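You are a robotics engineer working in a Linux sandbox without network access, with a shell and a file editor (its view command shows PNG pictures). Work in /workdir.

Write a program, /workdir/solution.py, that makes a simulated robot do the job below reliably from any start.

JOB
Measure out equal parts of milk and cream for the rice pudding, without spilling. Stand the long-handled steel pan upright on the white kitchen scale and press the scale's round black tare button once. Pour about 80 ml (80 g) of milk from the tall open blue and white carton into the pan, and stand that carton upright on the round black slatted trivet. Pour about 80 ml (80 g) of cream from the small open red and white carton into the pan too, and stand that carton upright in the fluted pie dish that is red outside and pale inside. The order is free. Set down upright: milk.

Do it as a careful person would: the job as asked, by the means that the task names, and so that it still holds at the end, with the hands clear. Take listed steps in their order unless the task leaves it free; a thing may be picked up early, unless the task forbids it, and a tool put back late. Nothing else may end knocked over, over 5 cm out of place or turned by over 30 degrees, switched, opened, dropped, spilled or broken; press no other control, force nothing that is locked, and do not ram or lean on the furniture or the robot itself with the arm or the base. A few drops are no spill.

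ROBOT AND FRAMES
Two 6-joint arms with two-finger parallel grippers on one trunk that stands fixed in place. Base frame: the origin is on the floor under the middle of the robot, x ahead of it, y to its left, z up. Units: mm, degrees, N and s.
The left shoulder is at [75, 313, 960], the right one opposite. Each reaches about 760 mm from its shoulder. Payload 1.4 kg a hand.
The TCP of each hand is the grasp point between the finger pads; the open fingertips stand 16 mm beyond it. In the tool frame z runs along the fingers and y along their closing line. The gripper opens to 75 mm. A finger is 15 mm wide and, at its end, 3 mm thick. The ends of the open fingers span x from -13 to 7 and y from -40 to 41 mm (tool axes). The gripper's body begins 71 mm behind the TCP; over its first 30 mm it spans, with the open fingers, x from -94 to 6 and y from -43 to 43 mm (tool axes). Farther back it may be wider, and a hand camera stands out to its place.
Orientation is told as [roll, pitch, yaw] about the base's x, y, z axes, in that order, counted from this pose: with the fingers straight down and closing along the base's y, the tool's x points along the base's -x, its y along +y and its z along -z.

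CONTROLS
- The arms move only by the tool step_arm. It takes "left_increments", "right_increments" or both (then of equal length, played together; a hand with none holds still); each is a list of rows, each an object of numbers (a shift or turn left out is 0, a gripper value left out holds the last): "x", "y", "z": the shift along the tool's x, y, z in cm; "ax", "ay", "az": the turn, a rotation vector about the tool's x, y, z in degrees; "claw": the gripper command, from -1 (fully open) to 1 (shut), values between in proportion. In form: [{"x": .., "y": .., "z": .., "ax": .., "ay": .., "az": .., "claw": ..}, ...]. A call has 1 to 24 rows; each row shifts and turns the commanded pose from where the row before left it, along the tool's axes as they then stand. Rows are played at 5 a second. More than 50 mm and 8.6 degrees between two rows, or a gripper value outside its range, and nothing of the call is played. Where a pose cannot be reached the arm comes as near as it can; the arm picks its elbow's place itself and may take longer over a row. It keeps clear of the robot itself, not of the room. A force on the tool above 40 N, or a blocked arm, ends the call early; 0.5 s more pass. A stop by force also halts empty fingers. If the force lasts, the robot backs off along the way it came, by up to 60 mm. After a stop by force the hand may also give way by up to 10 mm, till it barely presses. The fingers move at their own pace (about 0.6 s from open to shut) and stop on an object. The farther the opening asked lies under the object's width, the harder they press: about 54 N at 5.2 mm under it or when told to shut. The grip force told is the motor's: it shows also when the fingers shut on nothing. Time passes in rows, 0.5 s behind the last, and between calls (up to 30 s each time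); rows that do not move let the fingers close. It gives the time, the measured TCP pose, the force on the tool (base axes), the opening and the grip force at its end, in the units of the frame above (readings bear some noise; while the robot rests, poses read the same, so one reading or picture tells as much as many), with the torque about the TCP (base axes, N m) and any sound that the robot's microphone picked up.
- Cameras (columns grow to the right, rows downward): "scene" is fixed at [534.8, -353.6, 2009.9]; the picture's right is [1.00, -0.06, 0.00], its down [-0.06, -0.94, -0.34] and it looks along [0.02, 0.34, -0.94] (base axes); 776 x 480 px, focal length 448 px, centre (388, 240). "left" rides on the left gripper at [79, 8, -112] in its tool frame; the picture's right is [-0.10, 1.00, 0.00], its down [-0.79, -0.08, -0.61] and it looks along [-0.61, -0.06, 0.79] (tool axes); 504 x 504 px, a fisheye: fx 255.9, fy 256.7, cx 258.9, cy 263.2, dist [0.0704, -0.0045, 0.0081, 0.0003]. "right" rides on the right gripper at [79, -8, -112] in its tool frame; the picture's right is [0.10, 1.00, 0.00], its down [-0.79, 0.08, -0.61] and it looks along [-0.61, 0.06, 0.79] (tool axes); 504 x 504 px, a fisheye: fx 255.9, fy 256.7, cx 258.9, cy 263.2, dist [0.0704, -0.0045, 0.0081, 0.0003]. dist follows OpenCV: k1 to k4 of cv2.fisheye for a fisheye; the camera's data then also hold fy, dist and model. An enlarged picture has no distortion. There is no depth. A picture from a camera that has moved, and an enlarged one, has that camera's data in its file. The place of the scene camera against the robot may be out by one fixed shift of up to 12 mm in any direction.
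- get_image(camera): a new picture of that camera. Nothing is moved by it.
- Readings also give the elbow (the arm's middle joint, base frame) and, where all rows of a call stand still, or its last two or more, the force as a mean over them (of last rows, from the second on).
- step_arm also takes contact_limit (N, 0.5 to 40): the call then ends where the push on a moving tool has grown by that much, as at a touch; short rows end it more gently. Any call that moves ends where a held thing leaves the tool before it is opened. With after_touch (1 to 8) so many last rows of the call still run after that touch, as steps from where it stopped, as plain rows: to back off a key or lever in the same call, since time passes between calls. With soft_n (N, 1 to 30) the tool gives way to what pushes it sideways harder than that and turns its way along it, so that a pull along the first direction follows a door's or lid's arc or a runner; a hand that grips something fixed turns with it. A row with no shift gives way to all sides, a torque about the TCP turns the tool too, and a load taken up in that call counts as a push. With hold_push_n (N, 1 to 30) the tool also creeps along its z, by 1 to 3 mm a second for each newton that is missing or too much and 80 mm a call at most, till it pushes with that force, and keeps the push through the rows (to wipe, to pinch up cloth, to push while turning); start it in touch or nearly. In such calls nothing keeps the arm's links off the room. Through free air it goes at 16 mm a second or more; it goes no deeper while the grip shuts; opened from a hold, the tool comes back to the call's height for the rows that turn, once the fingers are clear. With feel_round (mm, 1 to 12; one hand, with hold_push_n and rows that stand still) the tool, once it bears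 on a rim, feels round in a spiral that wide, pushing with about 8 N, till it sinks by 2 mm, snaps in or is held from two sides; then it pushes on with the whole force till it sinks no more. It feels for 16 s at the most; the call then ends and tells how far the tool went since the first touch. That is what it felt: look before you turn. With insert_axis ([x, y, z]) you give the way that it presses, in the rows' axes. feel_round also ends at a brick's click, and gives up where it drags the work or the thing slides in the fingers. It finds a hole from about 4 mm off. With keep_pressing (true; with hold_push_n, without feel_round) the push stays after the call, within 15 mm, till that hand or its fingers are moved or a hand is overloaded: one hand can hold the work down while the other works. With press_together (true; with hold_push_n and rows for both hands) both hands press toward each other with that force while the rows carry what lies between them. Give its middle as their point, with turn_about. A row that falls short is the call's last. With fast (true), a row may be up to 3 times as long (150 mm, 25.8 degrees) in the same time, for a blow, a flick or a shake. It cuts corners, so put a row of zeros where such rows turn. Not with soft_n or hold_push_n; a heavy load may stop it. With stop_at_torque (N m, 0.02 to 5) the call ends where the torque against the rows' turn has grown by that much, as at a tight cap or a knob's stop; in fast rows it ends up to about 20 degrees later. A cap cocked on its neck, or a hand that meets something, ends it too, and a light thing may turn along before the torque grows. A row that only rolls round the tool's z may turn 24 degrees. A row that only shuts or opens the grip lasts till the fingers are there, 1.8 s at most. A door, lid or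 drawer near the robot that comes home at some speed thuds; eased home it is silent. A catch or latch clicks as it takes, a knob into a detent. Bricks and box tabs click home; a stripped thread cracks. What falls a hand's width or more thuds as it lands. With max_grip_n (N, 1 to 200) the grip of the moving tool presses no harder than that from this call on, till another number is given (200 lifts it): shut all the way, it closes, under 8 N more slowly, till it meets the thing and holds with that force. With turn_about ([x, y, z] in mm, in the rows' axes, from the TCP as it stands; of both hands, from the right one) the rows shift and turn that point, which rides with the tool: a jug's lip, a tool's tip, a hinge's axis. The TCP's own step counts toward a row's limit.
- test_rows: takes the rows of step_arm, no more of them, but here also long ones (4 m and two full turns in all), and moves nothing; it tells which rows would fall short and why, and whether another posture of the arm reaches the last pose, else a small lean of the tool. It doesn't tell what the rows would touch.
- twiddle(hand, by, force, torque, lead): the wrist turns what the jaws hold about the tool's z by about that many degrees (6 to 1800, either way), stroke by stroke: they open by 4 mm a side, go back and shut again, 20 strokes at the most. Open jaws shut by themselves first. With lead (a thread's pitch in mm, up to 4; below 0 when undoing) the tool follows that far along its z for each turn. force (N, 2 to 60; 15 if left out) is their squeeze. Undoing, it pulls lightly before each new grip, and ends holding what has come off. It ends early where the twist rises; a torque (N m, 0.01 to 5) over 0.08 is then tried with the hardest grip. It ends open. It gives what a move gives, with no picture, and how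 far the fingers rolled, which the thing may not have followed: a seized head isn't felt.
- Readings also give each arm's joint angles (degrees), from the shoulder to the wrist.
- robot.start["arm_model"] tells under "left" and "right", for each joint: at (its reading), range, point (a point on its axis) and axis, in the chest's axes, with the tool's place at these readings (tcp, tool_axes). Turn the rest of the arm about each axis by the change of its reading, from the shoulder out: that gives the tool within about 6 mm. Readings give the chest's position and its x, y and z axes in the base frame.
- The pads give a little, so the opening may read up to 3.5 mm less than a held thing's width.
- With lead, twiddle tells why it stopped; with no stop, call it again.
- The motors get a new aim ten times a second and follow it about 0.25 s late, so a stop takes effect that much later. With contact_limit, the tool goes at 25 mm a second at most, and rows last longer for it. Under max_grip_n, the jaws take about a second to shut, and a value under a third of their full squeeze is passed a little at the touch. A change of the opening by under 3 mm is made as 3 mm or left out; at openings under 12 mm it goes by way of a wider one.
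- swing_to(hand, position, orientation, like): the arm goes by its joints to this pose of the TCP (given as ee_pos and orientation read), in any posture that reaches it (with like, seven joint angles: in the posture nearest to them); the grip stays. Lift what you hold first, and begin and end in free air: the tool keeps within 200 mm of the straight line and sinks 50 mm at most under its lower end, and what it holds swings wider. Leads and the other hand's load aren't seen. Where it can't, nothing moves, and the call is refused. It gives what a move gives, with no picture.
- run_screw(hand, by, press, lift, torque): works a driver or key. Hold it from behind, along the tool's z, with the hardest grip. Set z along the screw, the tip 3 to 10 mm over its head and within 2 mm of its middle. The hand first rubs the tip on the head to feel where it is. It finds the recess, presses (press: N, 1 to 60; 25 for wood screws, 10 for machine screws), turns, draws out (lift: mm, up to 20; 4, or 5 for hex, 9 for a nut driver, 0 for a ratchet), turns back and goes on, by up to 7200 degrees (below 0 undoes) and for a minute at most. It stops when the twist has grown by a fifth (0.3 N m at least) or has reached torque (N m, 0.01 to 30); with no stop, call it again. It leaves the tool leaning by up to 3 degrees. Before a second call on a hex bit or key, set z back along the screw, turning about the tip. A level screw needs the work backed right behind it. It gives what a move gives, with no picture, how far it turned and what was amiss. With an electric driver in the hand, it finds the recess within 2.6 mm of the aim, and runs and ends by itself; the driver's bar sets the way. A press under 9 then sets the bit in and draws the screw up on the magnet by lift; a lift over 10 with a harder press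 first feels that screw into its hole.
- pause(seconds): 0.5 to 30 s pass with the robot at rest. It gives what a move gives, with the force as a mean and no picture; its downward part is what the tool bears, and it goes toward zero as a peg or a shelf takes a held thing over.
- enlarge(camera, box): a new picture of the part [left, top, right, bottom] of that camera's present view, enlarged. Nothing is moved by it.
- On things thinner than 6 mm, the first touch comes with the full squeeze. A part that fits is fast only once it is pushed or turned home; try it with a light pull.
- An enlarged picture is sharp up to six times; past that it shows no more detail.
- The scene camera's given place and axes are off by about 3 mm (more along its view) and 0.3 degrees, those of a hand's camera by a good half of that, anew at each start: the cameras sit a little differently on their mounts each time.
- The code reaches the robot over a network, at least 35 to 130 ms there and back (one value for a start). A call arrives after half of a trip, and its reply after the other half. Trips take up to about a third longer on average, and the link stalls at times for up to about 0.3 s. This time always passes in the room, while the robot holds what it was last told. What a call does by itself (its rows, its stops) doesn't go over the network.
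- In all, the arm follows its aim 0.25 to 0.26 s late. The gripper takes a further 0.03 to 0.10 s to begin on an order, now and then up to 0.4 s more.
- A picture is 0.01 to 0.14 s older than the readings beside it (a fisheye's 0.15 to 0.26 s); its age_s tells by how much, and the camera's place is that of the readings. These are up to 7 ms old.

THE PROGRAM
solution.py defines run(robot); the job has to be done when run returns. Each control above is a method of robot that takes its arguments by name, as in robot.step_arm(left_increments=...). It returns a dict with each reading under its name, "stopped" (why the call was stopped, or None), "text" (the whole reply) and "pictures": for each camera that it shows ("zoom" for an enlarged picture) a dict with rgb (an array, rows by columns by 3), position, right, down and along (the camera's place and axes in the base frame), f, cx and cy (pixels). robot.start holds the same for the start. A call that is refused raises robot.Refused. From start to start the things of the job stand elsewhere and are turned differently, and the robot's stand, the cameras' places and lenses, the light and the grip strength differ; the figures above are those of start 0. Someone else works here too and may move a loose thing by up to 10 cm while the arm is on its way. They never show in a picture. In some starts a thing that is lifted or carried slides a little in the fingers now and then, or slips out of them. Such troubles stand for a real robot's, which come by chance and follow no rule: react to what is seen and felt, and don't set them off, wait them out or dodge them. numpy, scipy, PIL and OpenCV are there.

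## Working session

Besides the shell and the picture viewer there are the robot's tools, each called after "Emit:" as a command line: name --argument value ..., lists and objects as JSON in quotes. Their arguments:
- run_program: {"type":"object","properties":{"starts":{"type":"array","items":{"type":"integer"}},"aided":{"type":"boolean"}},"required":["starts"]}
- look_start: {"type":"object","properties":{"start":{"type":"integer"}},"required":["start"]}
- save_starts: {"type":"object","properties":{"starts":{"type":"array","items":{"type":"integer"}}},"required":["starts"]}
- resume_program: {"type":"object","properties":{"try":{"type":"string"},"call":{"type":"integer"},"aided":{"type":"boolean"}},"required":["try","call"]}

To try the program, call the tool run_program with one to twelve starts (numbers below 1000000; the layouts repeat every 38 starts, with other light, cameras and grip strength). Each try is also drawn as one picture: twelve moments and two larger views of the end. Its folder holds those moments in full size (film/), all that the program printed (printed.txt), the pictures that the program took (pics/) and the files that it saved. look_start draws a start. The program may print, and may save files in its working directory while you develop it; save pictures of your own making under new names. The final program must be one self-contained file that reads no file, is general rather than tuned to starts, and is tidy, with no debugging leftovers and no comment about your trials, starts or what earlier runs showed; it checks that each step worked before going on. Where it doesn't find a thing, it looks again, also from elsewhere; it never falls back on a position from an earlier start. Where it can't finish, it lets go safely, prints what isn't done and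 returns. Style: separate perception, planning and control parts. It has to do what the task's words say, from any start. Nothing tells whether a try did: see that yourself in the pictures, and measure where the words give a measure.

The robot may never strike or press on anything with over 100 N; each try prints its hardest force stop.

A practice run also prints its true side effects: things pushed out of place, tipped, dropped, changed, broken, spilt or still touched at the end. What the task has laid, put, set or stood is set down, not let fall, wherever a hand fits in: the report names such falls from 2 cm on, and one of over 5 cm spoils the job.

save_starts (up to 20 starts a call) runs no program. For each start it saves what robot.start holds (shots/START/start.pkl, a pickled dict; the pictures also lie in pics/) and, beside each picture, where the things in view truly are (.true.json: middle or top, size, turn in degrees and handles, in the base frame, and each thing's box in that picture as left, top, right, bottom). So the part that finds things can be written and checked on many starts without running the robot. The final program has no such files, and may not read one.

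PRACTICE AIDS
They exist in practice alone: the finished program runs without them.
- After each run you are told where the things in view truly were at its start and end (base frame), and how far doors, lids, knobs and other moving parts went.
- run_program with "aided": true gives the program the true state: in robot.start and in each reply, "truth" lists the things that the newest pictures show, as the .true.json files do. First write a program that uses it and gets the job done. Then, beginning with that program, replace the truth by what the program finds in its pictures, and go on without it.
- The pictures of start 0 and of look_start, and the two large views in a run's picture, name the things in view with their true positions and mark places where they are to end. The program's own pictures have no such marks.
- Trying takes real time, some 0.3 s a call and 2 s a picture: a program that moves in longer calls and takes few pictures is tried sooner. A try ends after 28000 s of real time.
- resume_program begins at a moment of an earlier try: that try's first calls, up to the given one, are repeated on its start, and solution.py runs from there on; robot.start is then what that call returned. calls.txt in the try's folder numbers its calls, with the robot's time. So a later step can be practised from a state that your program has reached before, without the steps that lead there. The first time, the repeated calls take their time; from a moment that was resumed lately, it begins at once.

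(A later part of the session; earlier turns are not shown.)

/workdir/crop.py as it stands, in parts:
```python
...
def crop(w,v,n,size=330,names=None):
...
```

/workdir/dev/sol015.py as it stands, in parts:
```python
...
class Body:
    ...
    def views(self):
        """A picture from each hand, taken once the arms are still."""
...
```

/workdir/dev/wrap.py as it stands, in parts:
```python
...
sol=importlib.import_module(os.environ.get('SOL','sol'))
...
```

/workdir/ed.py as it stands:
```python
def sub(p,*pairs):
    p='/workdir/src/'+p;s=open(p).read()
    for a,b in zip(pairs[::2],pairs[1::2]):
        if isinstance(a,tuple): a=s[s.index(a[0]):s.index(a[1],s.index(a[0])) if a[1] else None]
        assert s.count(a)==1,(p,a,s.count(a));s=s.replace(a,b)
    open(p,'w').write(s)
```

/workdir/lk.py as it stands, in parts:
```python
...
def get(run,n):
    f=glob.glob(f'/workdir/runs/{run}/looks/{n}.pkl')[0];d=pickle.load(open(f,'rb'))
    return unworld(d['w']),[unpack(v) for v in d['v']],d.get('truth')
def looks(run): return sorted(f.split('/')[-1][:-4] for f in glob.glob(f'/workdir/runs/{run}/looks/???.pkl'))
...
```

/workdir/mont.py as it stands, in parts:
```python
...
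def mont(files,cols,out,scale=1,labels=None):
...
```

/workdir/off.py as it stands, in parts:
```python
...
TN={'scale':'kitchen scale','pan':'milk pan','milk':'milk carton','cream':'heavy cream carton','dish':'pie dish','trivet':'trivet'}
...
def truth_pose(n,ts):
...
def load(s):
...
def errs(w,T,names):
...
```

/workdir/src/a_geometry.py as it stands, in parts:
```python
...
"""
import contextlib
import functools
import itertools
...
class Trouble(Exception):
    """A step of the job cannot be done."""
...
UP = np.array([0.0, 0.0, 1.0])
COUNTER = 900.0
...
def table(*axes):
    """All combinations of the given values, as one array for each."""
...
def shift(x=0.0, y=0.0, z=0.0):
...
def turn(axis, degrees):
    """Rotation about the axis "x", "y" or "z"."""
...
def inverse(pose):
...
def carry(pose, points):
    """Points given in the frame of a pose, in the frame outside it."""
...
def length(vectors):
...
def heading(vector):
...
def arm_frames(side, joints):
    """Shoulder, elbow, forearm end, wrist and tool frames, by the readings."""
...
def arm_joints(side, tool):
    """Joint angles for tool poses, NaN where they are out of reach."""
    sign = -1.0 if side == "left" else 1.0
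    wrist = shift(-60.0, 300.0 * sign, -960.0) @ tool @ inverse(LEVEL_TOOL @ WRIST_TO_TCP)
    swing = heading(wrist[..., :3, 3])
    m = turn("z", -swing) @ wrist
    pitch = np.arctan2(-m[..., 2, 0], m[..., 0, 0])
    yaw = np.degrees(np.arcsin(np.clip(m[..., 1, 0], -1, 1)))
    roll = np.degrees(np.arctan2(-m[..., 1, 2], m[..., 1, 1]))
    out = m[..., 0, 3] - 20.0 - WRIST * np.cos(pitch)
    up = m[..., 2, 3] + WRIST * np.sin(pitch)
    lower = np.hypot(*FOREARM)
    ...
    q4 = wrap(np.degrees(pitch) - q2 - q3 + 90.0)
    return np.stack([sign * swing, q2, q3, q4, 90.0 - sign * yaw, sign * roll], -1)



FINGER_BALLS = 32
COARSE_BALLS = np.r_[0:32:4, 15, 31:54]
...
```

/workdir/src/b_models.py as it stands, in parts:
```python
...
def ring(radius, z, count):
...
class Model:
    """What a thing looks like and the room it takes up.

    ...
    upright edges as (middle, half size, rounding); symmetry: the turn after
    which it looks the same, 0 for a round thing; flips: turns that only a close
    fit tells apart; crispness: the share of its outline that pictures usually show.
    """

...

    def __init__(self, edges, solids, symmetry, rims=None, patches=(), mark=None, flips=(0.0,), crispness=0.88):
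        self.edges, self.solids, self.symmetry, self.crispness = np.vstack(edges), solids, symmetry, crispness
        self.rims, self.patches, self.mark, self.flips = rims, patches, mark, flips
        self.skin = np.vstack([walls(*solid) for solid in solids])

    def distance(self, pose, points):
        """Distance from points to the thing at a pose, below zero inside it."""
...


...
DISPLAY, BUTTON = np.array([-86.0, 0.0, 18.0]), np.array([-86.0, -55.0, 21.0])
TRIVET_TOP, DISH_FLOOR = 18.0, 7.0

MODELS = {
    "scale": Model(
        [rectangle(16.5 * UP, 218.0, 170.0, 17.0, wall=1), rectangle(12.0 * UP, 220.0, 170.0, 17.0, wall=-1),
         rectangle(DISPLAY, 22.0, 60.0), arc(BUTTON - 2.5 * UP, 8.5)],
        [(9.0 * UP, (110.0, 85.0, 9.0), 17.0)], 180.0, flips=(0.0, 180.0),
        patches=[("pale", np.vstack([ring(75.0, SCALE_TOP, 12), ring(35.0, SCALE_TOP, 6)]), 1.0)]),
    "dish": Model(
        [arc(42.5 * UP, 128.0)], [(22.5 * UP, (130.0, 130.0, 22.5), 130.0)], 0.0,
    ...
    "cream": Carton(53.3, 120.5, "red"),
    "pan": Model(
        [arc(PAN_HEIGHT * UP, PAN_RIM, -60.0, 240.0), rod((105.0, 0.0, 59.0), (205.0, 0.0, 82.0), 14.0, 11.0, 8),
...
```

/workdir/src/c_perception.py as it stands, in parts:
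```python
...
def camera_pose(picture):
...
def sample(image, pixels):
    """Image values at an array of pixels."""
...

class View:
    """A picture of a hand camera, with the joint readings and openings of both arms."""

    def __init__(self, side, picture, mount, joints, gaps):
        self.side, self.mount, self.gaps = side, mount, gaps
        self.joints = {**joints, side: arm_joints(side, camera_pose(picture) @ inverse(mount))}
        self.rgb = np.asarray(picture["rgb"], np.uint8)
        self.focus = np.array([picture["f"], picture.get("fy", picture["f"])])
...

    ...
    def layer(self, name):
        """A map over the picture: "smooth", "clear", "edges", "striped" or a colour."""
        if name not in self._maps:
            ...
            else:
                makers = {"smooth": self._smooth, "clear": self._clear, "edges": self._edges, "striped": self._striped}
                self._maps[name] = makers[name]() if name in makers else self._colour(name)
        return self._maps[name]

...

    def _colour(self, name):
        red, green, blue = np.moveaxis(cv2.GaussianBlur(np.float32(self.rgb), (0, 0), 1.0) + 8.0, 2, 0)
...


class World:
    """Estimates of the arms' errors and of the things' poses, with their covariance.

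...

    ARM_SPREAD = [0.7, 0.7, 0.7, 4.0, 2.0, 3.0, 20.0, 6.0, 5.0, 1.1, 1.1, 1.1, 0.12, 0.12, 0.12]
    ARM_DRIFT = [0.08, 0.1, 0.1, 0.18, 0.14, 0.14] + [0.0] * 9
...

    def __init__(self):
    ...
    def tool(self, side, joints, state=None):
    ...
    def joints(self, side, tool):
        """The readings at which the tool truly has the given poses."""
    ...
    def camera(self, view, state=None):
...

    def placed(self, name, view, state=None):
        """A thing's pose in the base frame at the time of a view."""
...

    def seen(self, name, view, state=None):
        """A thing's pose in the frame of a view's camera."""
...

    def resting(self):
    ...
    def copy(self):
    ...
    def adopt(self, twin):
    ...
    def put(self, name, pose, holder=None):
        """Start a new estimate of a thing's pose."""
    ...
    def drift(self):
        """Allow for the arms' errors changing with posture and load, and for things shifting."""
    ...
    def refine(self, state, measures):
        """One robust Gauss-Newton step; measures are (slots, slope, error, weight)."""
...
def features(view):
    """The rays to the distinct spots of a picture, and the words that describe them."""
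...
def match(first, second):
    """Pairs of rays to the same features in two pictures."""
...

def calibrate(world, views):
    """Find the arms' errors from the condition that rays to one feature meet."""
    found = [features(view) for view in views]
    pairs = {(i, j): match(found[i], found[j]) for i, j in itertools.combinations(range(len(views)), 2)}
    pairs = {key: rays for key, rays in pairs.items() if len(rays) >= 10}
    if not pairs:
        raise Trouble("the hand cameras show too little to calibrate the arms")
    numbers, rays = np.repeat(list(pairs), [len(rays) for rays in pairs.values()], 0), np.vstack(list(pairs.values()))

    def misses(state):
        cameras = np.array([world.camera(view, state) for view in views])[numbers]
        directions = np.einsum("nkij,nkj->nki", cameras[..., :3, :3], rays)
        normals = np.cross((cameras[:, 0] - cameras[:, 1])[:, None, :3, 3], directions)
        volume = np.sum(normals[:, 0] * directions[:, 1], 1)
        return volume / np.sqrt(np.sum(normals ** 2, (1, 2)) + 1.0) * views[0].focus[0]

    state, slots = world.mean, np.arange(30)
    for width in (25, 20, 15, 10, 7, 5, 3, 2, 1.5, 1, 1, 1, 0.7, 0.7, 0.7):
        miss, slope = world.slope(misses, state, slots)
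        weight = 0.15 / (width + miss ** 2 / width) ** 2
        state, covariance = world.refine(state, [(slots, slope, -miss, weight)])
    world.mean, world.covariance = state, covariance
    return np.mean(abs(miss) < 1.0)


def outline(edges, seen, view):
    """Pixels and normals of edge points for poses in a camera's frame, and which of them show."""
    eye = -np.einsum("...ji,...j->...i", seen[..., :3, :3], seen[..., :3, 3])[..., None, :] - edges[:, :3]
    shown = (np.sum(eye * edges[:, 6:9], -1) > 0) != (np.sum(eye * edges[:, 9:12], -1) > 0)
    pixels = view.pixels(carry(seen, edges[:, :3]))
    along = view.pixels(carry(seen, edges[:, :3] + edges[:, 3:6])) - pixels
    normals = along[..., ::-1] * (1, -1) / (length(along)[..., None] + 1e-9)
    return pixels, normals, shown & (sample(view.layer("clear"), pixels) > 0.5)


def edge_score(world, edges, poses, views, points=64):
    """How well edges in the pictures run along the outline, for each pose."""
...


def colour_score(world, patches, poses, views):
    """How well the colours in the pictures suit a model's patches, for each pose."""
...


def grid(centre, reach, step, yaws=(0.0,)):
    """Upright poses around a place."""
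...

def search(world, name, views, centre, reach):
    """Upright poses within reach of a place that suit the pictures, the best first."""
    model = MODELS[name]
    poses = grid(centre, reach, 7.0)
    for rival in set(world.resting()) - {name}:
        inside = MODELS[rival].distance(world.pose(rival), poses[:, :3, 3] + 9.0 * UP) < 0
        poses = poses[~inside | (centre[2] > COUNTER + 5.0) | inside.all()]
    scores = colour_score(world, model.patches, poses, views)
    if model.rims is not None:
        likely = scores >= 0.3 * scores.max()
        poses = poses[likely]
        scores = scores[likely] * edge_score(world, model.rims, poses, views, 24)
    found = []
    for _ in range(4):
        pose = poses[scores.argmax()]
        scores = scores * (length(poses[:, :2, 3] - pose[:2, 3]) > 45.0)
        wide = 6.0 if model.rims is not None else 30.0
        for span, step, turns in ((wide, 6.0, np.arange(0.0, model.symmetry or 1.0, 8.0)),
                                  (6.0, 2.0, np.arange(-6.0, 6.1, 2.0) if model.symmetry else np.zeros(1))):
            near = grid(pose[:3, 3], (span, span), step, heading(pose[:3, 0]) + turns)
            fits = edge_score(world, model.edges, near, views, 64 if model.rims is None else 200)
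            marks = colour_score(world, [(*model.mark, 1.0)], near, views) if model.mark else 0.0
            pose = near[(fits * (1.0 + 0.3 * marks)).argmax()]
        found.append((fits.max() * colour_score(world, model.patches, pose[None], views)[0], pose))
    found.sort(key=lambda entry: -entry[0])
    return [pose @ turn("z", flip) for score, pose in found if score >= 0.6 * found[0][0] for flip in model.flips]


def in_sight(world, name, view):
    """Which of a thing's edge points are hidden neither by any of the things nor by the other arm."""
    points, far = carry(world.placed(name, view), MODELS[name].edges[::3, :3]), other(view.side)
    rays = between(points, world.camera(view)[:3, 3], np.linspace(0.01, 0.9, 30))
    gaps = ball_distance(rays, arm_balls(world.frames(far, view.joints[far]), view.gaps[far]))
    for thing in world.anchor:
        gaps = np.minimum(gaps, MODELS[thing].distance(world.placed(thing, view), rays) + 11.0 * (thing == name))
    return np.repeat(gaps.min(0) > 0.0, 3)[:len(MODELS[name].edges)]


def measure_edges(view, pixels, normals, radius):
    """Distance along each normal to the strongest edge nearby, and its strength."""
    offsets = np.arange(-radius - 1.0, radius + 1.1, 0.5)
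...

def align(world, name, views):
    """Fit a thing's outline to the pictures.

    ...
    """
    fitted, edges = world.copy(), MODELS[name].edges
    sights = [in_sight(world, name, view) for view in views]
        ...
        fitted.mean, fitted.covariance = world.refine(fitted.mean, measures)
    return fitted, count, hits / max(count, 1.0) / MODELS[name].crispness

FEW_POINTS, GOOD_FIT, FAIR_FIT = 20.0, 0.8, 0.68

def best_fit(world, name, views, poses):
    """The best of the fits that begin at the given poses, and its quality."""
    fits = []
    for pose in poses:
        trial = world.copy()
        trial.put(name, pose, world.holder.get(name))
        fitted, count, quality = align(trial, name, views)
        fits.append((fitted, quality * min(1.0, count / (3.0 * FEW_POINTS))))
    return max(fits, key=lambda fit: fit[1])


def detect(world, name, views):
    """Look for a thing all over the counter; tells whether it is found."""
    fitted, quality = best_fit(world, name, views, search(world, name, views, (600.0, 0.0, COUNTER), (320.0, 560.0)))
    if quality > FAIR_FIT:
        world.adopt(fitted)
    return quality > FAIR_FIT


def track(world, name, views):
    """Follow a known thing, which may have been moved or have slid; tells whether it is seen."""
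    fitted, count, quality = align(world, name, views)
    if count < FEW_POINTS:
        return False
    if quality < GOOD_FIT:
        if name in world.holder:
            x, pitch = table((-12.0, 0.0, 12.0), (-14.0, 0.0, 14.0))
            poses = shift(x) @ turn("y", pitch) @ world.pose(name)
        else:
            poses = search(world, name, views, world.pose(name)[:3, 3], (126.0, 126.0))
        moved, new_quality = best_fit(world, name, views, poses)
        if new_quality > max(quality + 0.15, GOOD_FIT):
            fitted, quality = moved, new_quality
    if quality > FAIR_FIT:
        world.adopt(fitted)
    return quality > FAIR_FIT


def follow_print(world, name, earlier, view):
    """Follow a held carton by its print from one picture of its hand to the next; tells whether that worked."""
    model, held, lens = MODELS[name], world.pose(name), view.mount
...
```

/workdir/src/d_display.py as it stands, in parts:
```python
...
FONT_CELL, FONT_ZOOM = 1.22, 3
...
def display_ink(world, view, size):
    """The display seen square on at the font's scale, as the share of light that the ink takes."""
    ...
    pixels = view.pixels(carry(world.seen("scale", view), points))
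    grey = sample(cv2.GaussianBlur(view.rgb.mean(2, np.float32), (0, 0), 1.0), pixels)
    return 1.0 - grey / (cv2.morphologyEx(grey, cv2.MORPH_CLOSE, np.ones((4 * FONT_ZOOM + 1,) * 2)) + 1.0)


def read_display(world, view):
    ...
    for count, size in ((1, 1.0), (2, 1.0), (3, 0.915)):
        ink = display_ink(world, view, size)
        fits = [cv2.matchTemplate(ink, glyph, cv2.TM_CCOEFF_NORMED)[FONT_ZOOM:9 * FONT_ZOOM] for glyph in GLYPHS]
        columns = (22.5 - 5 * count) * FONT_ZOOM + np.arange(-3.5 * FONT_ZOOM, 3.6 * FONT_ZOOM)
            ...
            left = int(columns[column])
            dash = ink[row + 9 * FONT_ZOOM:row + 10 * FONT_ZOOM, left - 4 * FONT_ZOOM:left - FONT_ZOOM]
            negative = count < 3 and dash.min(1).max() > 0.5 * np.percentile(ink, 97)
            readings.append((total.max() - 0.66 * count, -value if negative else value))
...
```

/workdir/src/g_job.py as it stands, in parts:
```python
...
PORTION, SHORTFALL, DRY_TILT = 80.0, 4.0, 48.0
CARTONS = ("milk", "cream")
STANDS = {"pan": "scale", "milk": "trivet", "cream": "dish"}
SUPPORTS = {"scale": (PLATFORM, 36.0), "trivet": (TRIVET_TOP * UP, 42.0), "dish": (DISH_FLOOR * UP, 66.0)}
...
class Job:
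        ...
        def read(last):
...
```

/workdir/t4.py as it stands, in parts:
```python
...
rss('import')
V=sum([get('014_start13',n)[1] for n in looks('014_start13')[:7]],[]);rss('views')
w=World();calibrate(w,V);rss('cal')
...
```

```bash
cd /workdir
cp -r src src_015; cat t5.py | head -50; cat off.py | head -60; cat sim.py
```

```text
from lk import *
from off import errs
from scipy.optimize import least_squares
def survey(run):
    D=[get(run,n) for n in looks(run)[:7]]
    return sum([d[1] for d in D],[]),{n:truth_pose(n,sum([d[2] for d in D],[])) for n in TN}
if __name__=='__main__':
  for s in sys.argv[1:]:
    V,T=survey('015_start'+s);w=World();q=calibrate(w,V);print(s,'inl %.2f'%q,w.part('left')[:9],w.part('right')[:9])
    F=[features(v) for v in V];E={}
    for i,j in itertools.combinations(range(14),2):
        r=match(F[i],F[j])
        if len(r)>=10: E[i,j]=r
    C0=np.array([w.camera(v) for v in V]);num=np.repeat(list(E),[len(r) for r in E.values()],0);rays=np.vstack(list(E.values()))
    def miss(x):
        C=np.array([c@to_pose(np.r_[0,0,0,y]) for c,y in zip(C0,x.reshape(-1,3))])[num];d=np.einsum('nkij,nkj->nki',C[...,:3,:3],rays);n=np.cross((C[:,0]-C[:,1])[:,None,:3,3],d)
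        return np.sum(n[:,0]*d[:,1],1)/np.sqrt((n**2).sum((1,2))+1)*256
    m=miss(np.zeros(42));print('  inl/view',[int(100*np.mean(abs(m[(num==k).any(1)])<1)) for k in range(14)],[int((num==k).any(1).sum()) for k in range(14)])
    f=least_squares(lambda x:np.r_[miss(x),x*3],np.zeros(42),loss='cauchy',f_scale=.7,max_nfev=15);print('  rot',length(f.x.reshape(-1,3)).round(2).tolist(),'%.2f'%np.mean(abs(f.fun)<1))
from sol import *
import pickle,time,sys
from mont import mont
np.set_printoptions(precision=2,suppress=True,linewidth=200)
TN={'scale':'kitchen scale','pan':'milk pan','milk':'milk carton','cream':'heavy cream carton','dish':'pie dish','trivet':'trivet'}
def read_pose(r,h):
    T=shift(*r[h+'_ee_pos']);T[:3,:3]=Rotation.from_euler('xyz',r[h+'_orientation'],degrees=True).as_matrix()@np.diag([-1.,1,-1]);return T
def truth_pose(n,ts):
    t=[t for t in ts if t['name']==TN[n]]
    if not t: return None
    t=t[0];z=t['foot_top_z'][0]
    if n=='pan': return shift(*t['centre'][:2],z)@turn('z',t['yaw'])@shift(-74.5,2.5,0)
    return shift(*t['centre'][:2],z)@turn('z',t['yaw']+(90 if n=='scale' else 0))
def load(s):
    st,log=pickle.load(open(f'runs/013_start{s}/log.pkl','rb'))
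    M={h:inverse(read_pose(st,h))@camera_pose(st['pictures'][h]) for h in SIDES}
    V=[View(h,r['pictures'][h],M[h],{k:arm_joints(k,read_pose(a,k)) for k in SIDES},dict(left=75,right=75)) for h,a,r,c in log]
    ts=sum([r['truth'] for h,a,r,c in log],[])
    return V,{n:truth_pose(n,ts) for n in TN}
def draw(w,v,names,k=1,state=None):
    im=cv2.resize((255*(v.rgb[...,::-1]/255)**.7).astype('uint8'),None,fx=k,fy=k,interpolation=cv2.INTER_CUBIC)
    for n in names:
        p,_,sh=outline(MODELS[n].edges,w.seen(n,v,state),v)
        for u in (p[sh]+.5)*k-.5: cv2.circle(im,(int(round(u[0])),int(round(u[1]))),1 if k>1 else 0,(0,255,0),-1)
    return im
def errs(w,T,names):
    A=np.array([w.pose(n)[:2,3] for n in names]);B=np.array([T[n][:2,3] for n in names]);a,b=A-A.mean(0),B-B.mean(0)
    th=np.degrees(np.arctan2((b[:,0]*a[:,1]-b[:,1]*a[:,0]).sum(),(a*b).sum()));e=a-b@turn('z',th)[:2,:2].T
    o=f'frame {A.mean(0)-B.mean(0)} {th:.1f} |'
    for n,x in zip(names,e):
        sy=MODELS[n].symmetry or 360;dy=(heading(w.pose(n)[:3,0])-heading(T[n][:3,0])-th+sy/2)%sy-sy/2
        o+=f' {n} {x[0]:.1f},{x[1]:.1f}'+(f',{dy:.1f}d' if MODELS[n].symmetry else '')
    return o
if __name__=='__main__':
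  for s in sys.argv[1:]:
    V,T=load(s);w=World();t0=time.time();q=calibrate(w,V);t1=time.time()
    print(s,'inl %.2f'%q)
    o=''
    for n in MODELS:
        P=search(w,n,V,(600,0,900),(320,560));f=[best_fit(w,n,V,[p]) for p in P];o+=f' {n} '+'/'.join('%.2f'%x[1] for x in f)
        w.adopt(max(f,key=lambda x:x[1])[0])
    print('  ',o,'t %.1f %.1f'%(t1-t0,time.time()-t1));print('  ',errs(w,T,[n for n in MODELS if T[n] is not None]))
    pickle.dump(w,open(f'v/w{s}.pkl','wb'))
"""kinematic dry run with perfect perception"""
import sol,sys,time,pickle,json,traceback
from sol import *
from off import truth_pose,TN,read_pose
np.set_printoptions(precision=1,suppress=True,linewidth=200)
def things(s):
    ts=sum([json.load(open(f'shots/{s}/pics/000_{c}.true.json'))['things'] for c in('scene','left','right')],[])
    T={n:truth_pose(n,ts) for n in TN}
    if T['scale'] is None:
        b=[t for t in ts if 'tare' in t['name']][0]['centre'];T['scale']=shift(b[0]+86,b[1]+55,900)
    return T
class R:
    class Refused(Exception): pass
    def __init__(s,n,seed):
        s.start=pickle.load(open(f'shots/{n}/start.pkl','rb'));s.T=things(n);s.t=0;s.rng=np.random.default_rng(seed+1000*int(n));s.mv=s.rng.choice(list(TN)) if seed else None;s.mt=s.rng.uniform(40,200)
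        s.cmd={h:read_pose(s.start,h) for h in SIDES};s.gap={h:75 for h in SIDES};s.held={};s.vol=dict(milk=s.rng.uniform(140,300),cream=s.rng.uniform(120,220));s.g=0;s.wet=-9;s.tare=0;s.calls=0;s.pics=0;s.minc=99;s.ev=[]
    def rep(s):
        r=dict(time=s.t,stopped=None)
        for h in SIDES:
            P=s.cmd[h];r[h+'_ee_pos']=P[:3,3];r[h+'_orientation']=Rotation.from_matrix(P[:3,:3]@np.diag([-1.,1,-1])).as_euler('xyz',degrees=True);r[h+'_joint angles']=np.insert(arm_joints(h,P),2,0);r[h+'_finger_gap']=s.gap[h]
        return r
    def flow(s,dt):
        s.t+=dt
        for h,(n,P) in s.held.items():
            s.T[n]=s.cmd[h]@P
            if n!='pan' and lean(s.T[n])>30:
                m=MODELS[n];w=m.width-2;th=np.radians(lean(s.T[n]));z=np.linspace(0,m.height,200)
                hs=np.arange(0,40,.25)[:,None];V=(np.clip(w/2-10+((m.lip[2]-z)*np.cos(th)+hs)/np.sin(th),0,w).mean(1)*w*m.height/1000);H=np.interp(s.vol[n],V,hs[:,0])
                q=min(.7*H**1.5*dt,max(s.vol[n]-V[0],0));s.vol[n]-=q;s.g+=q;s.wet=s.t if q>.02 else s.wet
        if s.mv and s.t>s.mt and s.mv not in [n for n,P in s.held.values()] and not(s.mv in('scale','pan') and s.tare) and not any(length(s.T[s.mv][:2,3]-s.T[k][:2,3])<70 for k in s.T if k!=s.mv):
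            for _ in range(50):
                a=s.rng.uniform(0,6.3);d=s.rng.uniform(40,100);P=shift(d*np.cos(a),d*np.sin(a))@s.T[s.mv]@turn('z',s.rng.uniform(-25,25));pts=carry(P,MODELS[s.mv].skin)
                if P[0,3]>s.T['scale'][0,3]-170 and P[0,3]<s.T['scale'][0,3]+(170 if s.mv=='dish' else 80) and all(MODELS[k].distance(s.T[k],pts).min()>8 for k in s.T if k!=s.mv) and all(ball_distance(pts,arm_balls(arm_frames(h,arm_joints(h,s.cmd[h])),75)).min()>120 for h in SIDES):
                    s.T[s.mv]=P;s.ev.append(f'MOVE {s.mv}');s.mv=None;break
    def step_arm(s,**k):
        s.calls+=1
        for i in range(max(map(len,k.values()))):
            for h in SIDES:
                if h+'_increments' not in k: continue
                r=k[h+'_increments'][i];v=np.array([r.get(a,0) for a in('x','y','z','ax','ay','az')])*[10,10,10,1,1,1];assert length(v[:3])<=50 and length(v[3:])<=8.6
                s.cmd[h]=s.cmd[h]@to_pose(v);q=arm_joints(h,s.cmd[h]);assert np.isfinite(q).all()
                if 'claw' in r:
                    g=37.5*(1-r['claw']);p=s.cmd[h][:3,3]
                    if g<1 and h not in s.held and s.gap[h]>1:
                        for n in STANDS:
                            if MODELS[n].distance(s.T[n],p[None])[0]<0: s.held[h]=n,inverse(s.cmd[h])@s.T[n];s.ev.append(f'{h[0]}:{n}')
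                    if h in s.held and g>MODELS[s.held[h][0]].width: del s.held[h]
                    s.gap[h]=MODELS[s.held[h][0]].width if h in s.held else g
                if length(carry(s.cmd[h],FINGERTIP[None])[0]-carry(s.T['scale'],BUTTON[None])[0])<6: s.tare=1
            s.flow(.2)
        s.flow(.6);return s.rep()
    def swing_to(s,hand,position,orientation,like): s.cmd[hand]=read_pose({hand+'_ee_pos':position,hand+'_orientation':orientation},hand);s.flow(3);return s.rep()
    def pause(s,seconds): s.flow(seconds+.1);return s.rep()
_route=sol.route
def troute(room,*a):
    t=time.time();r=_route(room,*a)
    if VERB and a[3]: print(room.side,a[3][0],'%.1fs'%(time.time()-t),*[np.r_[(hand_pose(*x)@a[3][1])[:3,3],x[3]].round() for x in r])
    return r
sol.route=troute;import os;VERB=os.environ.get('V');sol.MAX_SETBACKS=4
def go(n,seed):
    r=R(n,seed);sol.FRICTION=sol.FRICTION*0+1e-3;sol.STIFFNESS=sol.STIFFNESS*0+1e5
    sol.Arm.correct=lambda s,w:False
    def views(b): b.wait(.5);r.pics+=2;return []
    def track(w,n,v):
        h=w.holder.get(n);w.put(n,inverse(r.cmd[h])@r.T[n] if h else shift(*r.T[n][:2,3],w.pose(n)[2,3] if n in w.anchor else 900)@turn('z',heading(r.T[n][:3,0])),h);return True
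    def weigh(j,sides=0): r.pics+=1;r.flow(.15);return round(r.g+389*(1-r.tare)-min(7,r.g)*(r.t-r.wet<2))
    sol.Body.views=views;sol.track=sol.detect=track;sol.calibrate=lambda w,v:1;sol.Job.weigh=weigh
    oi=sol.Setback.__init__;sol.Setback.__init__=lambda s,*a:(r.ev.append('!'+a[0]),Exception.__init__(s,*a))[1]
    t=time.time();print(n,seed,end=' ')
    try: run(r)
    except Exception: traceback.print_exc()
    print('    t%.0f calls %d pics %d cpu %.0f g%.0f'%(r.t,r.calls,r.pics,time.time()-t,r.g),r.ev,flush=True)
if __name__=='__main__':
    for n in sys.argv[2:]: go(n,int(sys.argv[1]))
```

```bash
cd /workdir && cat > e1.py <<'EOF'
from ed import sub
sub('a_geometry.py','import contextlib\n','import collections\nimport contextlib\n','    return np.stack([sign * swing, q2, q3, q4, 90.0 - sign * yaw, sign * roll], -1)\n\n\n\n','    return np.stack([sign * swing, q2, q3, q4, 90.0 - sign * yaw, sign * roll], -1)\n\n\n')
sub('b_models.py',
'''    which it looks the same, 0 for a round thing; flips: turns that only a close
    fit tells apart; crispness: the share of its outline that pictures usually show.
''','''    which its outline is the same, 0 for a round thing; crispness: the share of
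    its outline that pictures usually show.
''',
'mark=None, flips=(0.0,), crispness','mark=None, crispness',
'self.rims, self.patches, self.mark, self.flips = rims, patches, mark, flips','self.rims, self.patches, self.mark = rims, patches, mark',
'180.0, flips=(0.0, 180.0),','180.0, mark=("spot", ring(4.0, 0.0, 6) + BUTTON),',
)
s=open('src/b_models.py').read()
a=s.index('    "scale": Model(');b=s.index('    "dish": Model(');c=s.index('    "pan": Model(')
open('src/b_models.py','w').write(s[:a]+s[b:c]+s[a:b]+s[c:])
sub('c_perception.py',
('    def __init__(self, side, picture, mount','        self.rgb = np'),
'''    def __init__(self, side, picture, joints, gaps):
        self.side, self.joints, self.gaps = side, joints, gaps
        self.mount = inverse(arm_frames(side, joints[side])[-1]) @ camera_pose(picture)
''',
'"edges", "striped" or a colour."""','"edges", "striped", "spot" or a colour."""',
'''makers = {"smooth": self._smooth, "clear": self._clear, "edges": self._edges, "striped": self._striped}
''','''makers = {"smooth": self._smooth, "clear": self._clear, "edges": self._edges,
                          "striped": self._striped, "spot": self._spot}
''',
'''    def _colour(self, name):''','''    def _spot(self):
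        return ink(cv2.GaussianBlur(self.rgb.mean(2, np.float32), (0, 0), 1.0), 25)

    def _colour(self, name):''',
'''class View:''','''def ink(grey, size):
    """The share of light that is taken by dark things narrower than size."""
    return 1.0 - grey / (cv2.morphologyEx(grey, cv2.MORPH_CLOSE, np.ones((size, size))) + 1.0)


class View:''',
('    def placed(self','    def seen(self'),
'''    def frame(self, name, view, state=None):
        """The frame in which a thing's pose is given, at the time of a view."""
        side = self.holder.get(name)
        return self.tool(side, view.joints[side], state) if side else np.eye(4)

    def placed(self, name, view, state=None):
        """A thing's pose in the base frame at the time of a view."""
        return self.frame(name, view, state) @ self.pose(name, state)

''',
('def calibrate(','def outline('),
'''def calibrate(world, views):
    """Find the arms' errors from the condition that rays to one feature meet.

    What is left over at each view is put down to a small turn of its camera.
    """
    found = [features(view) for view in views]
    pairs = {(i, j): match(found[i], found[j]) for i, j in itertools.combinations(range(len(views)), 2)}
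    pairs = {key: rays for key, rays in pairs.items() if len(rays) >= 10}
    if not pairs:
        raise Trouble("the hand cameras show too little to calibrate the arms")
    numbers, rays = np.repeat(list(pairs), [len(rays) for rays in pairs.values()], 0), np.vstack(list(pairs.values()))

    def misses(state, turns=np.eye(4)):
        cameras = (np.array([world.camera(view, state) for view in views]) @ turns)[numbers]
        directions = np.einsum("nkij,nkj->nki", cameras[..., :3, :3], rays)
        normals = np.cross((cameras[:, 0] - cameras[:, 1])[:, None, :3, 3], directions)
        volume = np.sum(normals[:, 0] * directions[:, 1], 1)
        return volume / np.sqrt(np.sum(normals ** 2, (1, 2)) + 1.0) * views[0].focus[0]

    def small_turns(angles):
        return turn("x", angles[0::3]) @ turn("y", angles[1::3]) @ turn("z", angles[2::3])

    state, slots = world.mean, np.arange(30)
    for width in (25, 20, 15, 10, 7, 5, 3, 2, 1.5, 1, 1, 1, 0.7, 0.7, 0.7):
        miss, slope = world.slope(misses, state, slots)
        weight = 0.15 / (width + miss ** 2 / width) ** 2
        state, covariance = world.refine(state, [(slots, slope, -miss, weight)])
    world.mean, world.covariance = state, covariance
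    angles = least_squares(lambda angles: np.r_[misses(state, small_turns(angles)), 3.0 * angles],
                           np.zeros(3 * len(views)), loss="cauchy", f_scale=0.7, max_nfev=12).x
    for view, correction in zip(views, small_turns(angles)):
        view.mount = view.mount @ correction


''',
('def edge_score(','def colour_score('),
'''def edge_score(world, name, edges, poses, views, points=64):
    """How well edges in the pictures run along edges of a thing, for each pose."""
    edges = edges[::max(1, len(edges) // points)]
    total, count = 0.0, 6.0 * len(views)
    for view in views:
        pixels, normals, shown = outline(edges, inverse(world.camera(view)) @ world.frame(name, view) @ poses, view)
        field, (x, y) = sample(view.layer("edges"), pixels), np.moveaxis(normals, -1, 0)
        total += np.sum(shown * (field[..., 0] * (x * x - y * y) + field[..., 1] * 2 * x * y), -1)
        count += shown.sum(-1)
    return np.maximum(total / count, 0.0)


''',
('def search(','def in_sight('),
'''def search(world, name, views, centre, reach):
    """Upright poses within reach of a place that suit the pictures, the best first."""
    model = MODELS[name]

    def marks(poses):
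        return colour_score(world, [(*model.mark, 1.0)], poses, views) if model.mark else np.zeros(len(poses))

    poses = grid(centre, reach, 7.0)
    for rival in set(world.resting()) - {name}:
        inside = MODELS[rival].distance(world.pose(rival), poses[:, :3, 3] + 9.0 * UP) < 15.0
        poses = poses[~inside | (centre[2] > COUNTER + 5.0) | inside.all()]
    scores = colour_score(world, model.patches, poses, views)
    if model.rims is not None:
        likely = scores >= 0.3 * scores.max()
        poses = poses[likely]
        scores = scores[likely] * edge_score(world, name, model.rims, poses, views, 24)
    found, wide = [], 6.0 if model.rims is not None else 30.0
    for _ in range(5):
        pose = poses[scores.argmax()]
        scores = scores * (length(poses[:, :2, 3] - pose[:2, 3]) > 35.0 + wide)
        for span, step, turns in ((wide, 6.0, np.arange(0.0, model.symmetry or 1.0, 8.0)),
                                  (6.0, 2.0, np.arange(-6.0, 6.1, 2.0) if model.symmetry else np.zeros(1))):
            near = grid(pose[:3, 3], (span, span), step, heading(pose[:3, 0]) + turns)
            fits = edge_score(world, name, model.edges, near, views, 64 if model.rims is None else 200)
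            pose = near[(fits * (1.0 + 0.3 * marks(near))).argmax()]
        twins = pose @ turn("z", np.arange(0.0, 360.0, model.symmetry or 360.0))
        found.append((fits.max() * colour_score(world, model.patches, pose[None], views)[0], twins[marks(twins).argmax()]))
    found.sort(key=lambda entry: -entry[0])
    return [pose for score, pose in found if score >= 0.6 * found[0][0]]


def nudge(world, name, views):
    """The pose near a thing's present one whose outline suits the pictures best."""
    model, pose, steps = MODELS[name], world.pose(name), np.arange(-6.0, 7.0)
    if name in world.holder:
        x, z, pitch = table(3.0 * steps, 2.0 * steps, 3.0 * steps)
        poses = shift(x, 0.0, z) @ turn("y", pitch) @ pose
    else:
        poses = grid(pose[:3, 3], (12.0, 12.0), 2.0, heading(pose[:3, 0]) + (3.0 * steps if model.symmetry else 0.0))
    return poses[edge_score(world, name, model.edges, poses, views, 100).argmax()]


''',
('def align(','    fitted, edges = world'),
'''class Fit(collections.namedtuple("Fit", "world count quality")):
    """A corrected world, the number of distinct outline points in view and their quality, about 1 for a true pose."""

    def evidence(self):
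        return self.count * (self.quality - 0.6)


def align(world, name, views):
    """Fit a thing's outline to the pictures."""
''',
'return fitted, count, hits / max(count, 1.0) / MODELS[name].crispness','return Fit(fitted, count, hits / max(count, 1.0) / MODELS[name].crispness)',
('def best_fit(','def follow_print('),
'''def best_fit(world, name, views, poses):
    """The best of the fits that begin at the given poses."""
    fits = []
    for pose in poses:
        trial = world.copy()
        trial.put(name, pose, world.holder.get(name))
        fits.append(align(trial, name, views))
    return max(fits, key=Fit.evidence)


def detect(world, name, views):
    """Look for a thing around its last place and all over the counter; tells whether it is found."""
    poses = search(world, name, views, (600.0, 0.0, COUNTER), (320.0, 560.0))
    if name in world.anchor:
        poses += [world.pose(name), *search(world, name, views, world.pose(name)[:3, 3], (126.0, 126.0))]
    fit = best_fit(world, name, views, poses)
    found = fit.quality > FAIR_FIT and fit.evidence() > 15.0
    if found:
        world.adopt(fit.world)
    return found


def track(world, name, views):
    """Follow a known thing, which may have been moved or have slid; tells whether it is seen."""
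    model, pose, fit = MODELS[name], world.pose(name), align(world, name, views)
    if fit.count < FEW_POINTS:
        return False
    rivals = [nudge(world, name, views)] if fit.quality < GOOD_FIT else []
    if name == "pan":
        spins = fit.world.pose(name) @ turn("z", np.arange(-18.0, 19.0, 2.0))
        best = edge_score(fit.world, name, model.edges, spins, views, 400).argmax()
        rivals += [spins[best]] if abs(best - len(spins) // 2) > 1 else []
    if rivals:
        near = best_fit(world, name, views, rivals)
        if near.quality > GOOD_FIT and near.evidence() > fit.evidence() + 4.0:
            fit = near
    if fit.quality < GOOD_FIT and name not in world.holder:
        poses = np.array(search(world, name, views, pose[:3, 3], (126.0, 126.0)))
        turned = heading((inverse(pose) @ poses)[:, :3, 0])
        period = model.symmetry or 1.0
        far = best_fit(world, name, views, poses @ turn("z", -period * np.round(turned / period)))
        if far.quality > GOOD_FIT and far.evidence() > max(fit.evidence(), 0.0) + 12.0:
            fit = far
    if fit.quality > FAIR_FIT:
        world.adopt(fit.world)
    return fit.quality > FAIR_FIT


''')
s=open('src/c_perception.py').read().rstrip('\n')+'''


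def observe(world, earlier, views):
    """Follow all known things from the earlier pictures to new ones; gives the names of those that are seen."""
    world.drift()
    seen = {name for old, new in zip(earlier, views) for name in CARTONS
            if world.holder.get(name) == new.side and follow_print(world, name, old, new)}
    return seen | {name for name in MODELS if name in set(world.anchor) - seen and track(world, name, views)}


def displaced(before, world):
    """The resting things that stand somewhere else than they did before."""
    shifts = {name: carry(world.pose(name) - before.pose(name), MODELS[name].skin * (MODELS[name].symmetry > 0))
              for name in before.resting()}
    return [name for name in shifts if length(shifts[name]).max() > 20.0]
'''
open('src/c_perception.py','w').write(s)
sub('d_display.py',
'''    grey = sample(cv2.GaussianBlur(view.rgb.mean(2, np.float32), (0, 0), 1.0), pixels)
    return 1.0 - grey / (cv2.morphologyEx(grey, cv2.MORPH_CLOSE, np.ones((4 * FONT_ZOOM + 1,) * 2)) + 1.0)
''','''    return ink(sample(cv2.GaussianBlur(view.rgb.mean(2, np.float32), (0, 0), 1.0), pixels), 4 * FONT_ZOOM + 1)
''',
'ink = display_ink(world, view, size)','display = display_ink(world, view, size)','cv2.matchTemplate(ink,','cv2.matchTemplate(display,','dash = ink[row','dash = display[row','np.percentile(ink, 97)','np.percentile(display, 97)')
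sub('g_job.py','CARTONS = ("milk", "cream")\n','')
sub('b_models.py','TRIVET_TOP, DISH_FLOOR = 18.0, 7.0\n','TRIVET_TOP, DISH_FLOOR = 18.0, 7.0\nCARTONS = ("milk", "cream")\n')
sub('c_perception.py','5.0, 1.1, 1.1, 1.1, 0.12, 0.12, 0.12]','5.0, 1.5, 1.5, 1.5, 0.17, 0.17, 0.17]')
EOF
python e1.py && ./build.sh && cat > bed.py <<'EOF'
"""offline test bed: recorded surveys"""
from lk import *
import off
RUNS=['015_start%d'%s for s in (0,1,3,4,7,9,16,17,25,27,30,36)]+['014_start13']
_get=get
def get(run,n):
    w,V,T=_get(run,n)
    if run<'016':
        # old recordings: thing slots in the old order, joints from the picture's pose
        old=['scale','dish','milk','cream','pan','trivet'];p=np.r_[np.arange(30),np.concatenate([30+6*old.index(k)+np.arange(6) for k in MODELS])]
        w.mean=w.mean[p];w.covariance=w.covariance[np.ix_(p,p)]
        if len(V)==2:
            J={'left':V[1].joints['left'],'right':V[0].joints['right']}
            for v in V:
                if np.isfinite(v.joints[v.side]).all(): v.mount=inverse(arm_frames(v.side,J[v.side])[-1])@arm_frames(v.side,v.joints[v.side])[-1]@v.mount
                v.joints=J
    return w,V,T
def fulltruth(run):
    ts=[]
    for n in looks(run):
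        ts+=pickle.load(open(f'runs/{run}/looks/{n}.pkl','rb'))['truth']
        T={n:truth_pose(n,ts) for n in TN}
        if all(P is not None for P in T.values()): break
    return T
def survey(run):
    return sum([get(run,n)[1] for n in looks(run)[:7]],[]),fulltruth(run)
EOF
cat > t2.py <<'EOF'
from bed import *
cv2.setNumThreads(1)
F=[];al=sol.align
def al2(*a): r=al(*a);F.append(r);return r
sol.align=al2
for run in (sys.argv[1:] if len(sys.argv[1])>1 else RUNS[int(sys.argv[1])::2]):
    V,T=survey(run);w=World();t0=time.time();calibrate(w,V);t1=time.time();o=''
    for n in MODELS:
        F.clear();ok=detect(w,n,V);o+=f' {n[:3]}{"" if ok else "!!"} '+'/'.join('%.0f'%(100*f.quality) for f in F)
    names=[n for n in w.anchor if T[n] is not None]
    print(run,o,'t %.0f %.0f'%(t1-t0,time.time()-t1),'scale yaw %.0f'%heading(w.pose('scale')[:3,0]),'\n     ',off.errs(w,T,names),flush=True)
EOF
(python t2.py 0 > o0.txt 2>&1 &) ; python t2.py 1 > o1.txt 2>&1; sleep 45; cat o0.txt o1.txt
```

```text
015_start0  dis 111 mil 93 cre 97 sca 105/104 pan!! 65 tri!! 67/42 t 5 17 scale yaw -0 
      frame [-9.7 -4.7] -0.4 | dish -0.1,0.2 milk 0.1,-1.9,0.2d cream 0.5,1.8,-0.9d scale -0.5,-0.1,-0.1d
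015_start3  dis 111 mil 106 cre 106 sca 108/107 pan 91 tri 109/91 t 5 18 scale yaw -0 
      frame [-8.5 -6. ] -0.3 | dish 0.7,-1.0 milk 0.8,-0.2,0.4d cream -0.4,0.2,-1.8d scale -0.5,0.1,-0.1d pan -0.3,0.1,-1.8d trivet -0.3,0.8
015_start7  dis 107 mil 100/100 cre 94 sca 90 pan 105 tri 102/42/68/54 t 5 20 scale yaw -0 
      frame [-5.2  1.7] -0.4 | dish 0.2,1.9 milk -0.9,-0.6,-0.4d cream 0.3,-0.3,-0.5d scale -1.4,0.4,0.2d pan -2.0,-1.5,-2.1d trivet 3.7,0.2
015_start16  dis 110 mil 101/64 cre 102 sca 109/109 pan 88 tri 85/38/92/46 t 6 19 scale yaw 0 
      frame [-4.8  6.8] 1.6 | dish -1.1,-2.0 milk 8.4,-0.8,-1.1d cream -1.9,3.2,-1.6d scale 2.9,1.5,-1.3d pan 7.7,2.7,-2.9d trivet -16.0,-4.7
015_start25  dis 111 mil 99 cre 101/101 sca 105/105 pan 92 tri 105/80 t 5 17 scale yaw -0 
      frame [-16.2   1.4] -0.2 | dish -0.8,0.2 milk 0.1,1.0,2.8d cream 1.4,-0.7,-0.6d scale -0.7,0.4,0.0d pan -1.2,0.2,-3.1d trivet 1.2,-1.1
015_start30  dis 112 mil 92 cre 104 sca 104 pan 90 tri 112/95/39 t 6 17 scale yaw -0 
      frame [15.8 -1.7] -0.2 | dish 0.4,-0.9 milk 1.9,0.0,1.1d cream -0.4,-0.4,-0.5d scale -0.7,-0.2,0.0d pan -0.9,0.1,-2.7d trivet -0.3,1.4
014_start13  dis 104 mil 104/103 cre 106/106 sca 108/108 pan 93 tri 99 t 3 17 scale yaw 0 
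      frame [-9.5  7.4] 0.2 | dish -0.1,-0.1 milk -0.2,0.0,-0.9d cream 0.6,-1.6,-1.3d scale -1.0,-0.3,0.2d pan -0.9,-0.1,-1.8d trivet 1.6,2.0
015_start1  dis 111 mil 97 cre 93 sca 106/106 pan 76 tri 80/84 t 5 17 scale yaw -0 
      frame [-12.8   1.7] 1.7 | dish -4.6,-3.8 milk 11.0,-2.8,-1.2d cream -0.3,3.7,-1.5d scale 3.8,-0.3,-1.9d pan 12.8,1.1,-4.7d trivet -22.7,2.2
015_start4  dis 109/68 mil 99/98 cre 104 sca 108/108 pan 90 tri 100/42 t 6 19 scale yaw -0 
      frame [-6.9 -0.7] 0.0 | dish 0.1,-0.7 milk 0.1,-0.2,-0.5d cream 0.5,-0.2,-0.1d scale -0.5,0.1,-0.2d pan -0.6,0.4,-4.2d trivet 0.4,0.4
015_start9  dis 113 mil 104 cre 98 sca 108/108 pan 90 tri 103 t 6 18 scale yaw -0 
      frame [-4.4 -0.7] -0.2 | dish -0.1,0.3 milk -0.0,-0.5,0.1d cream 0.4,0.8,1.3d scale -0.7,-0.1,0.1d pan -0.0,-1.1,-1.9d trivet 0.5,0.6
015_start17  dis 113 mil 103/104 cre 93/77 sca 106/106 pan 91 tri 103/94 t 5 19 scale yaw 0 
      frame [-12.5   7.2] 0.3 | dish -0.8,0.9 milk 0.1,-0.3,-0.9d cream 0.7,-0.1,0.8d scale -0.4,0.1,0.1d pan -0.0,-0.7,-3.2d trivet 0.5,0.1
015_start27  dis 108 mil 99 cre 99 sca 110/110 pan 86 tri 84 t 6 17 scale yaw -0 
      frame [-10.2   0.6] -0.3 | dish 0.6,-0.6 milk 0.3,0.4,-1.0d cream 0.2,-0.5,0.7d scale -1.0,0.0,-0.0d pan -1.1,0.6,-2.2d trivet 0.9,0.1
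015_start36  dis 111 mil 104 cre 91 sca 110/109 pan 88 tri 87/89/65/73 t 5 18 scale yaw 0 
      frame [-1.6  6.2] 0.4 | dish -0.2,-1.1 milk -0.8,-2.0,-0.3d cream 0.6,-1.2,-1.1d scale -0.9,-1.0,-0.0d pan -0.9,-2.0,-2.1d trivet 2.3,7.3
```

```bash
cd /workdir && for s in 0 1 16; do grep -A3 ' survey' runs/015_start$s/log.txt | cut -c1-400; done; cat crop.py; cat > t3.py <<'EOF'
from bed import *
run,n=sys.argv[1:3]
V,T=survey(run);w=World();calibrate(w,V)
for k in MODELS:
    ok=detect(w,k,V)
    if k==n: break
P=search(w,n,V,(600,0,900),(320,560));print([ps(p) for p in P],ps(T[n]))
for p in P+[T[n]]:
    f=best_fit(w,n,V,[p]);print(ps(f.world.pose(n)),f.count,f.quality,f.evidence())
f=best_fit(w,n,V,P)
ims=[crop(f.world,v,n,300) for v in V];mont([i for i in ims if i is not None][:12],4,'v/a.png')
EOF
python t3.py 015_start1 trivet
```

```text
 32  35.0 survey  sca 1201:96/81/96/81 dis 745:101 mil 892:86/87 cre 412:89/91 pan 914:66 tri 946:61/41
 32  35.0   left [-0.   0.8 -0.4  6.9 -1.7  0.9 17.7  0.3 -9.9]
 32  35.0   right [  0.4   0.3   0.    0.3   2.   -2.4 -13.4   0.9   4.1]
 32  35.0   scale[559 -23 900|-1 l0.0][570 -20 900|0 l0.0] dish[727 -269 900|-0 l0.1][739 -264 900|-93 l0.0] milk[625 142 900|55 l0.1][633 146 900|-35 l0.0] cream[524 -386 900|5 l0.0][537 -383 900|95 l0.0]
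 31  34.6 survey  sca 1128:106/89 dis 788:109 mil 901:90 cre 444:82/83 pan 786:76 tri 421:90/82
 31  34.6   left [-0.2  0.4  0.   0.  -1.5 -1.3 -3.4  2.7  3.6]
 31  34.6   right [-0.2  0.6  0.1  0.1 -0.7  1.8 -2.9 -1.9  2.7]
 31  34.6   scale[565 -20 900|-0 l0.1][570 -20 900|0 l0.0] dish[691 -294 900|-0 l0.0][696 -294 900|-103 l0.0] milk[612 172 900|73 l0.1][615 172 900|162 l0.0] cream[433 -201 900|18 l0.0][436 -201 900|108 l0.0] pan[477 251 900|87 l0.0][480 250 900|90 l0.0] trivet[613 330 900|0 l0.0][615 330 900|-90 l0.0]
 31  36.9 survey  sca 1177:107/90/107/89 dis 829:108 mil 879:95/96/96 cre 396:100/100 pan 713:84 tri 425:104/37/44
 31  36.9   left [-0.2  0.3  0.   3.   1.1 -6.1 10.   1.  -4.7]
 31  36.9   right [  0.1   0.2  -0.2  -2.   -1.    2.1 -11.1  -0.5   4.3]
 31  36.9   scale[569 38 900|0 l0.1][570 30 900|0 l0.0] dish[672 -195 900|0 l0.1][671 -202 900|3 l0.0] milk[629 234 900|72 l0.0][629 226 900|71 l0.0] cream[421 -223 900|73 l0.0][420 -229 900|163 l0.0] pan[477 309 900|89 l0.0][480 300 900|90 l0.0] trivet[613 389 900|0 l0.0][615 380 900|-90 l0.0]
from off import *
def crop(w,v,n,size=330,names=None):
    p,_,sh=outline(MODELS[n].edges,w.seen(n,v),v)
    if sh.sum()<8: return None
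    c=(p.min(0)+p.max(0))/2;k=size/(np.ptp(p,axis=0).max()+16)
    im=cv2.warpAffine((255*(v.rgb[...,::-1]/255)**.6).astype('uint8'),np.array([[k,0,size/2-k*c[0]],[0,k,size/2-k*c[1]]]),(size,size),flags=cv2.INTER_CUBIC)
    for u in (p[sh]-c)*k+size/2: cv2.circle(im,(int(round(u[0])),int(round(u[1]))),1,(0,255,0),-1)
    return im[::-1,::-1].copy()
if __name__=='__main__':
    s=sys.argv[1];V,T=load(s);w=pickle.load(open(f'v/w{s}.pkl','rb'));ims=[]
    for n,ids in dict(scale=[6,7,5,0],pan=[6,4,0,8],dish=[7,5,1,6],milk=[6,7],cream=[7,1],trivet=[6,4,8,12]).items():
        for i in ids:
            im=crop(w,V[i],n);ims.append(im if im is not None else np.zeros((330,330,3),'uint8'))
    mont(ims,5,'v/a.png')
['[613 331 900|0 l0.0]', '[571 339 900|0 l0.0]'] [615 330 900|-90 l0.0]
[612 331 900|0 l0.0] 421.03811280038025 0.7902176352377354 80.08887416184722
[571 337 900|0 l0.0] 440.7382543245946 0.8267623938299974 99.94286160309929
[614 331 900|-90 l0.0] 434.3408795489051 0.7434021490669815 62.285415554955975
```

View /workdir/v/a.png

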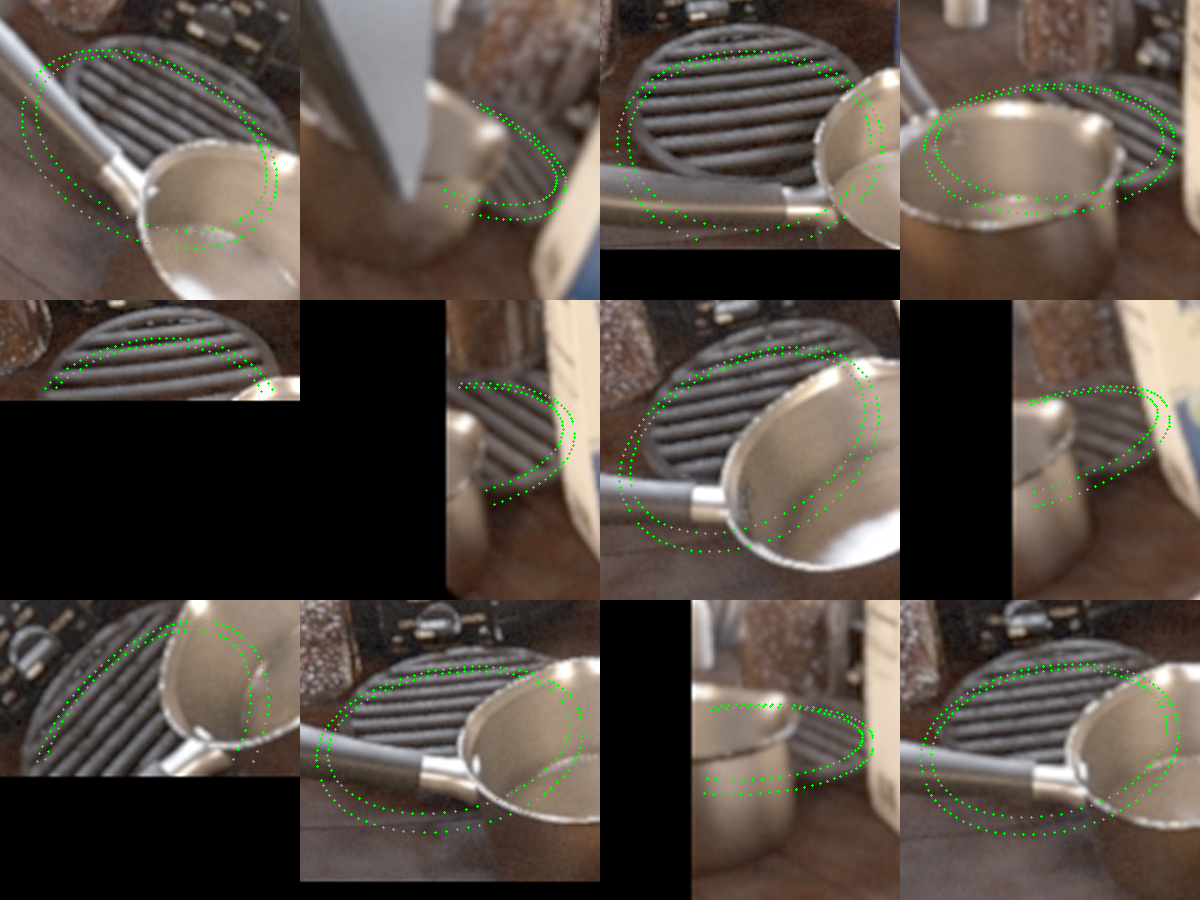

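```bash
cd /workdir && python t3.py 015_start0 pan
```

```text
['[474 243 900|86 l0.0]'] [486 252 900|90 l0.0]
[473 246 900|85 l0.0] 914.4172194267072 0.6526785843430887 48.17020461834244
[481 249 900|87 l0.0] 913.1362610307885 0.5441662080719277 -50.98386000037092
```

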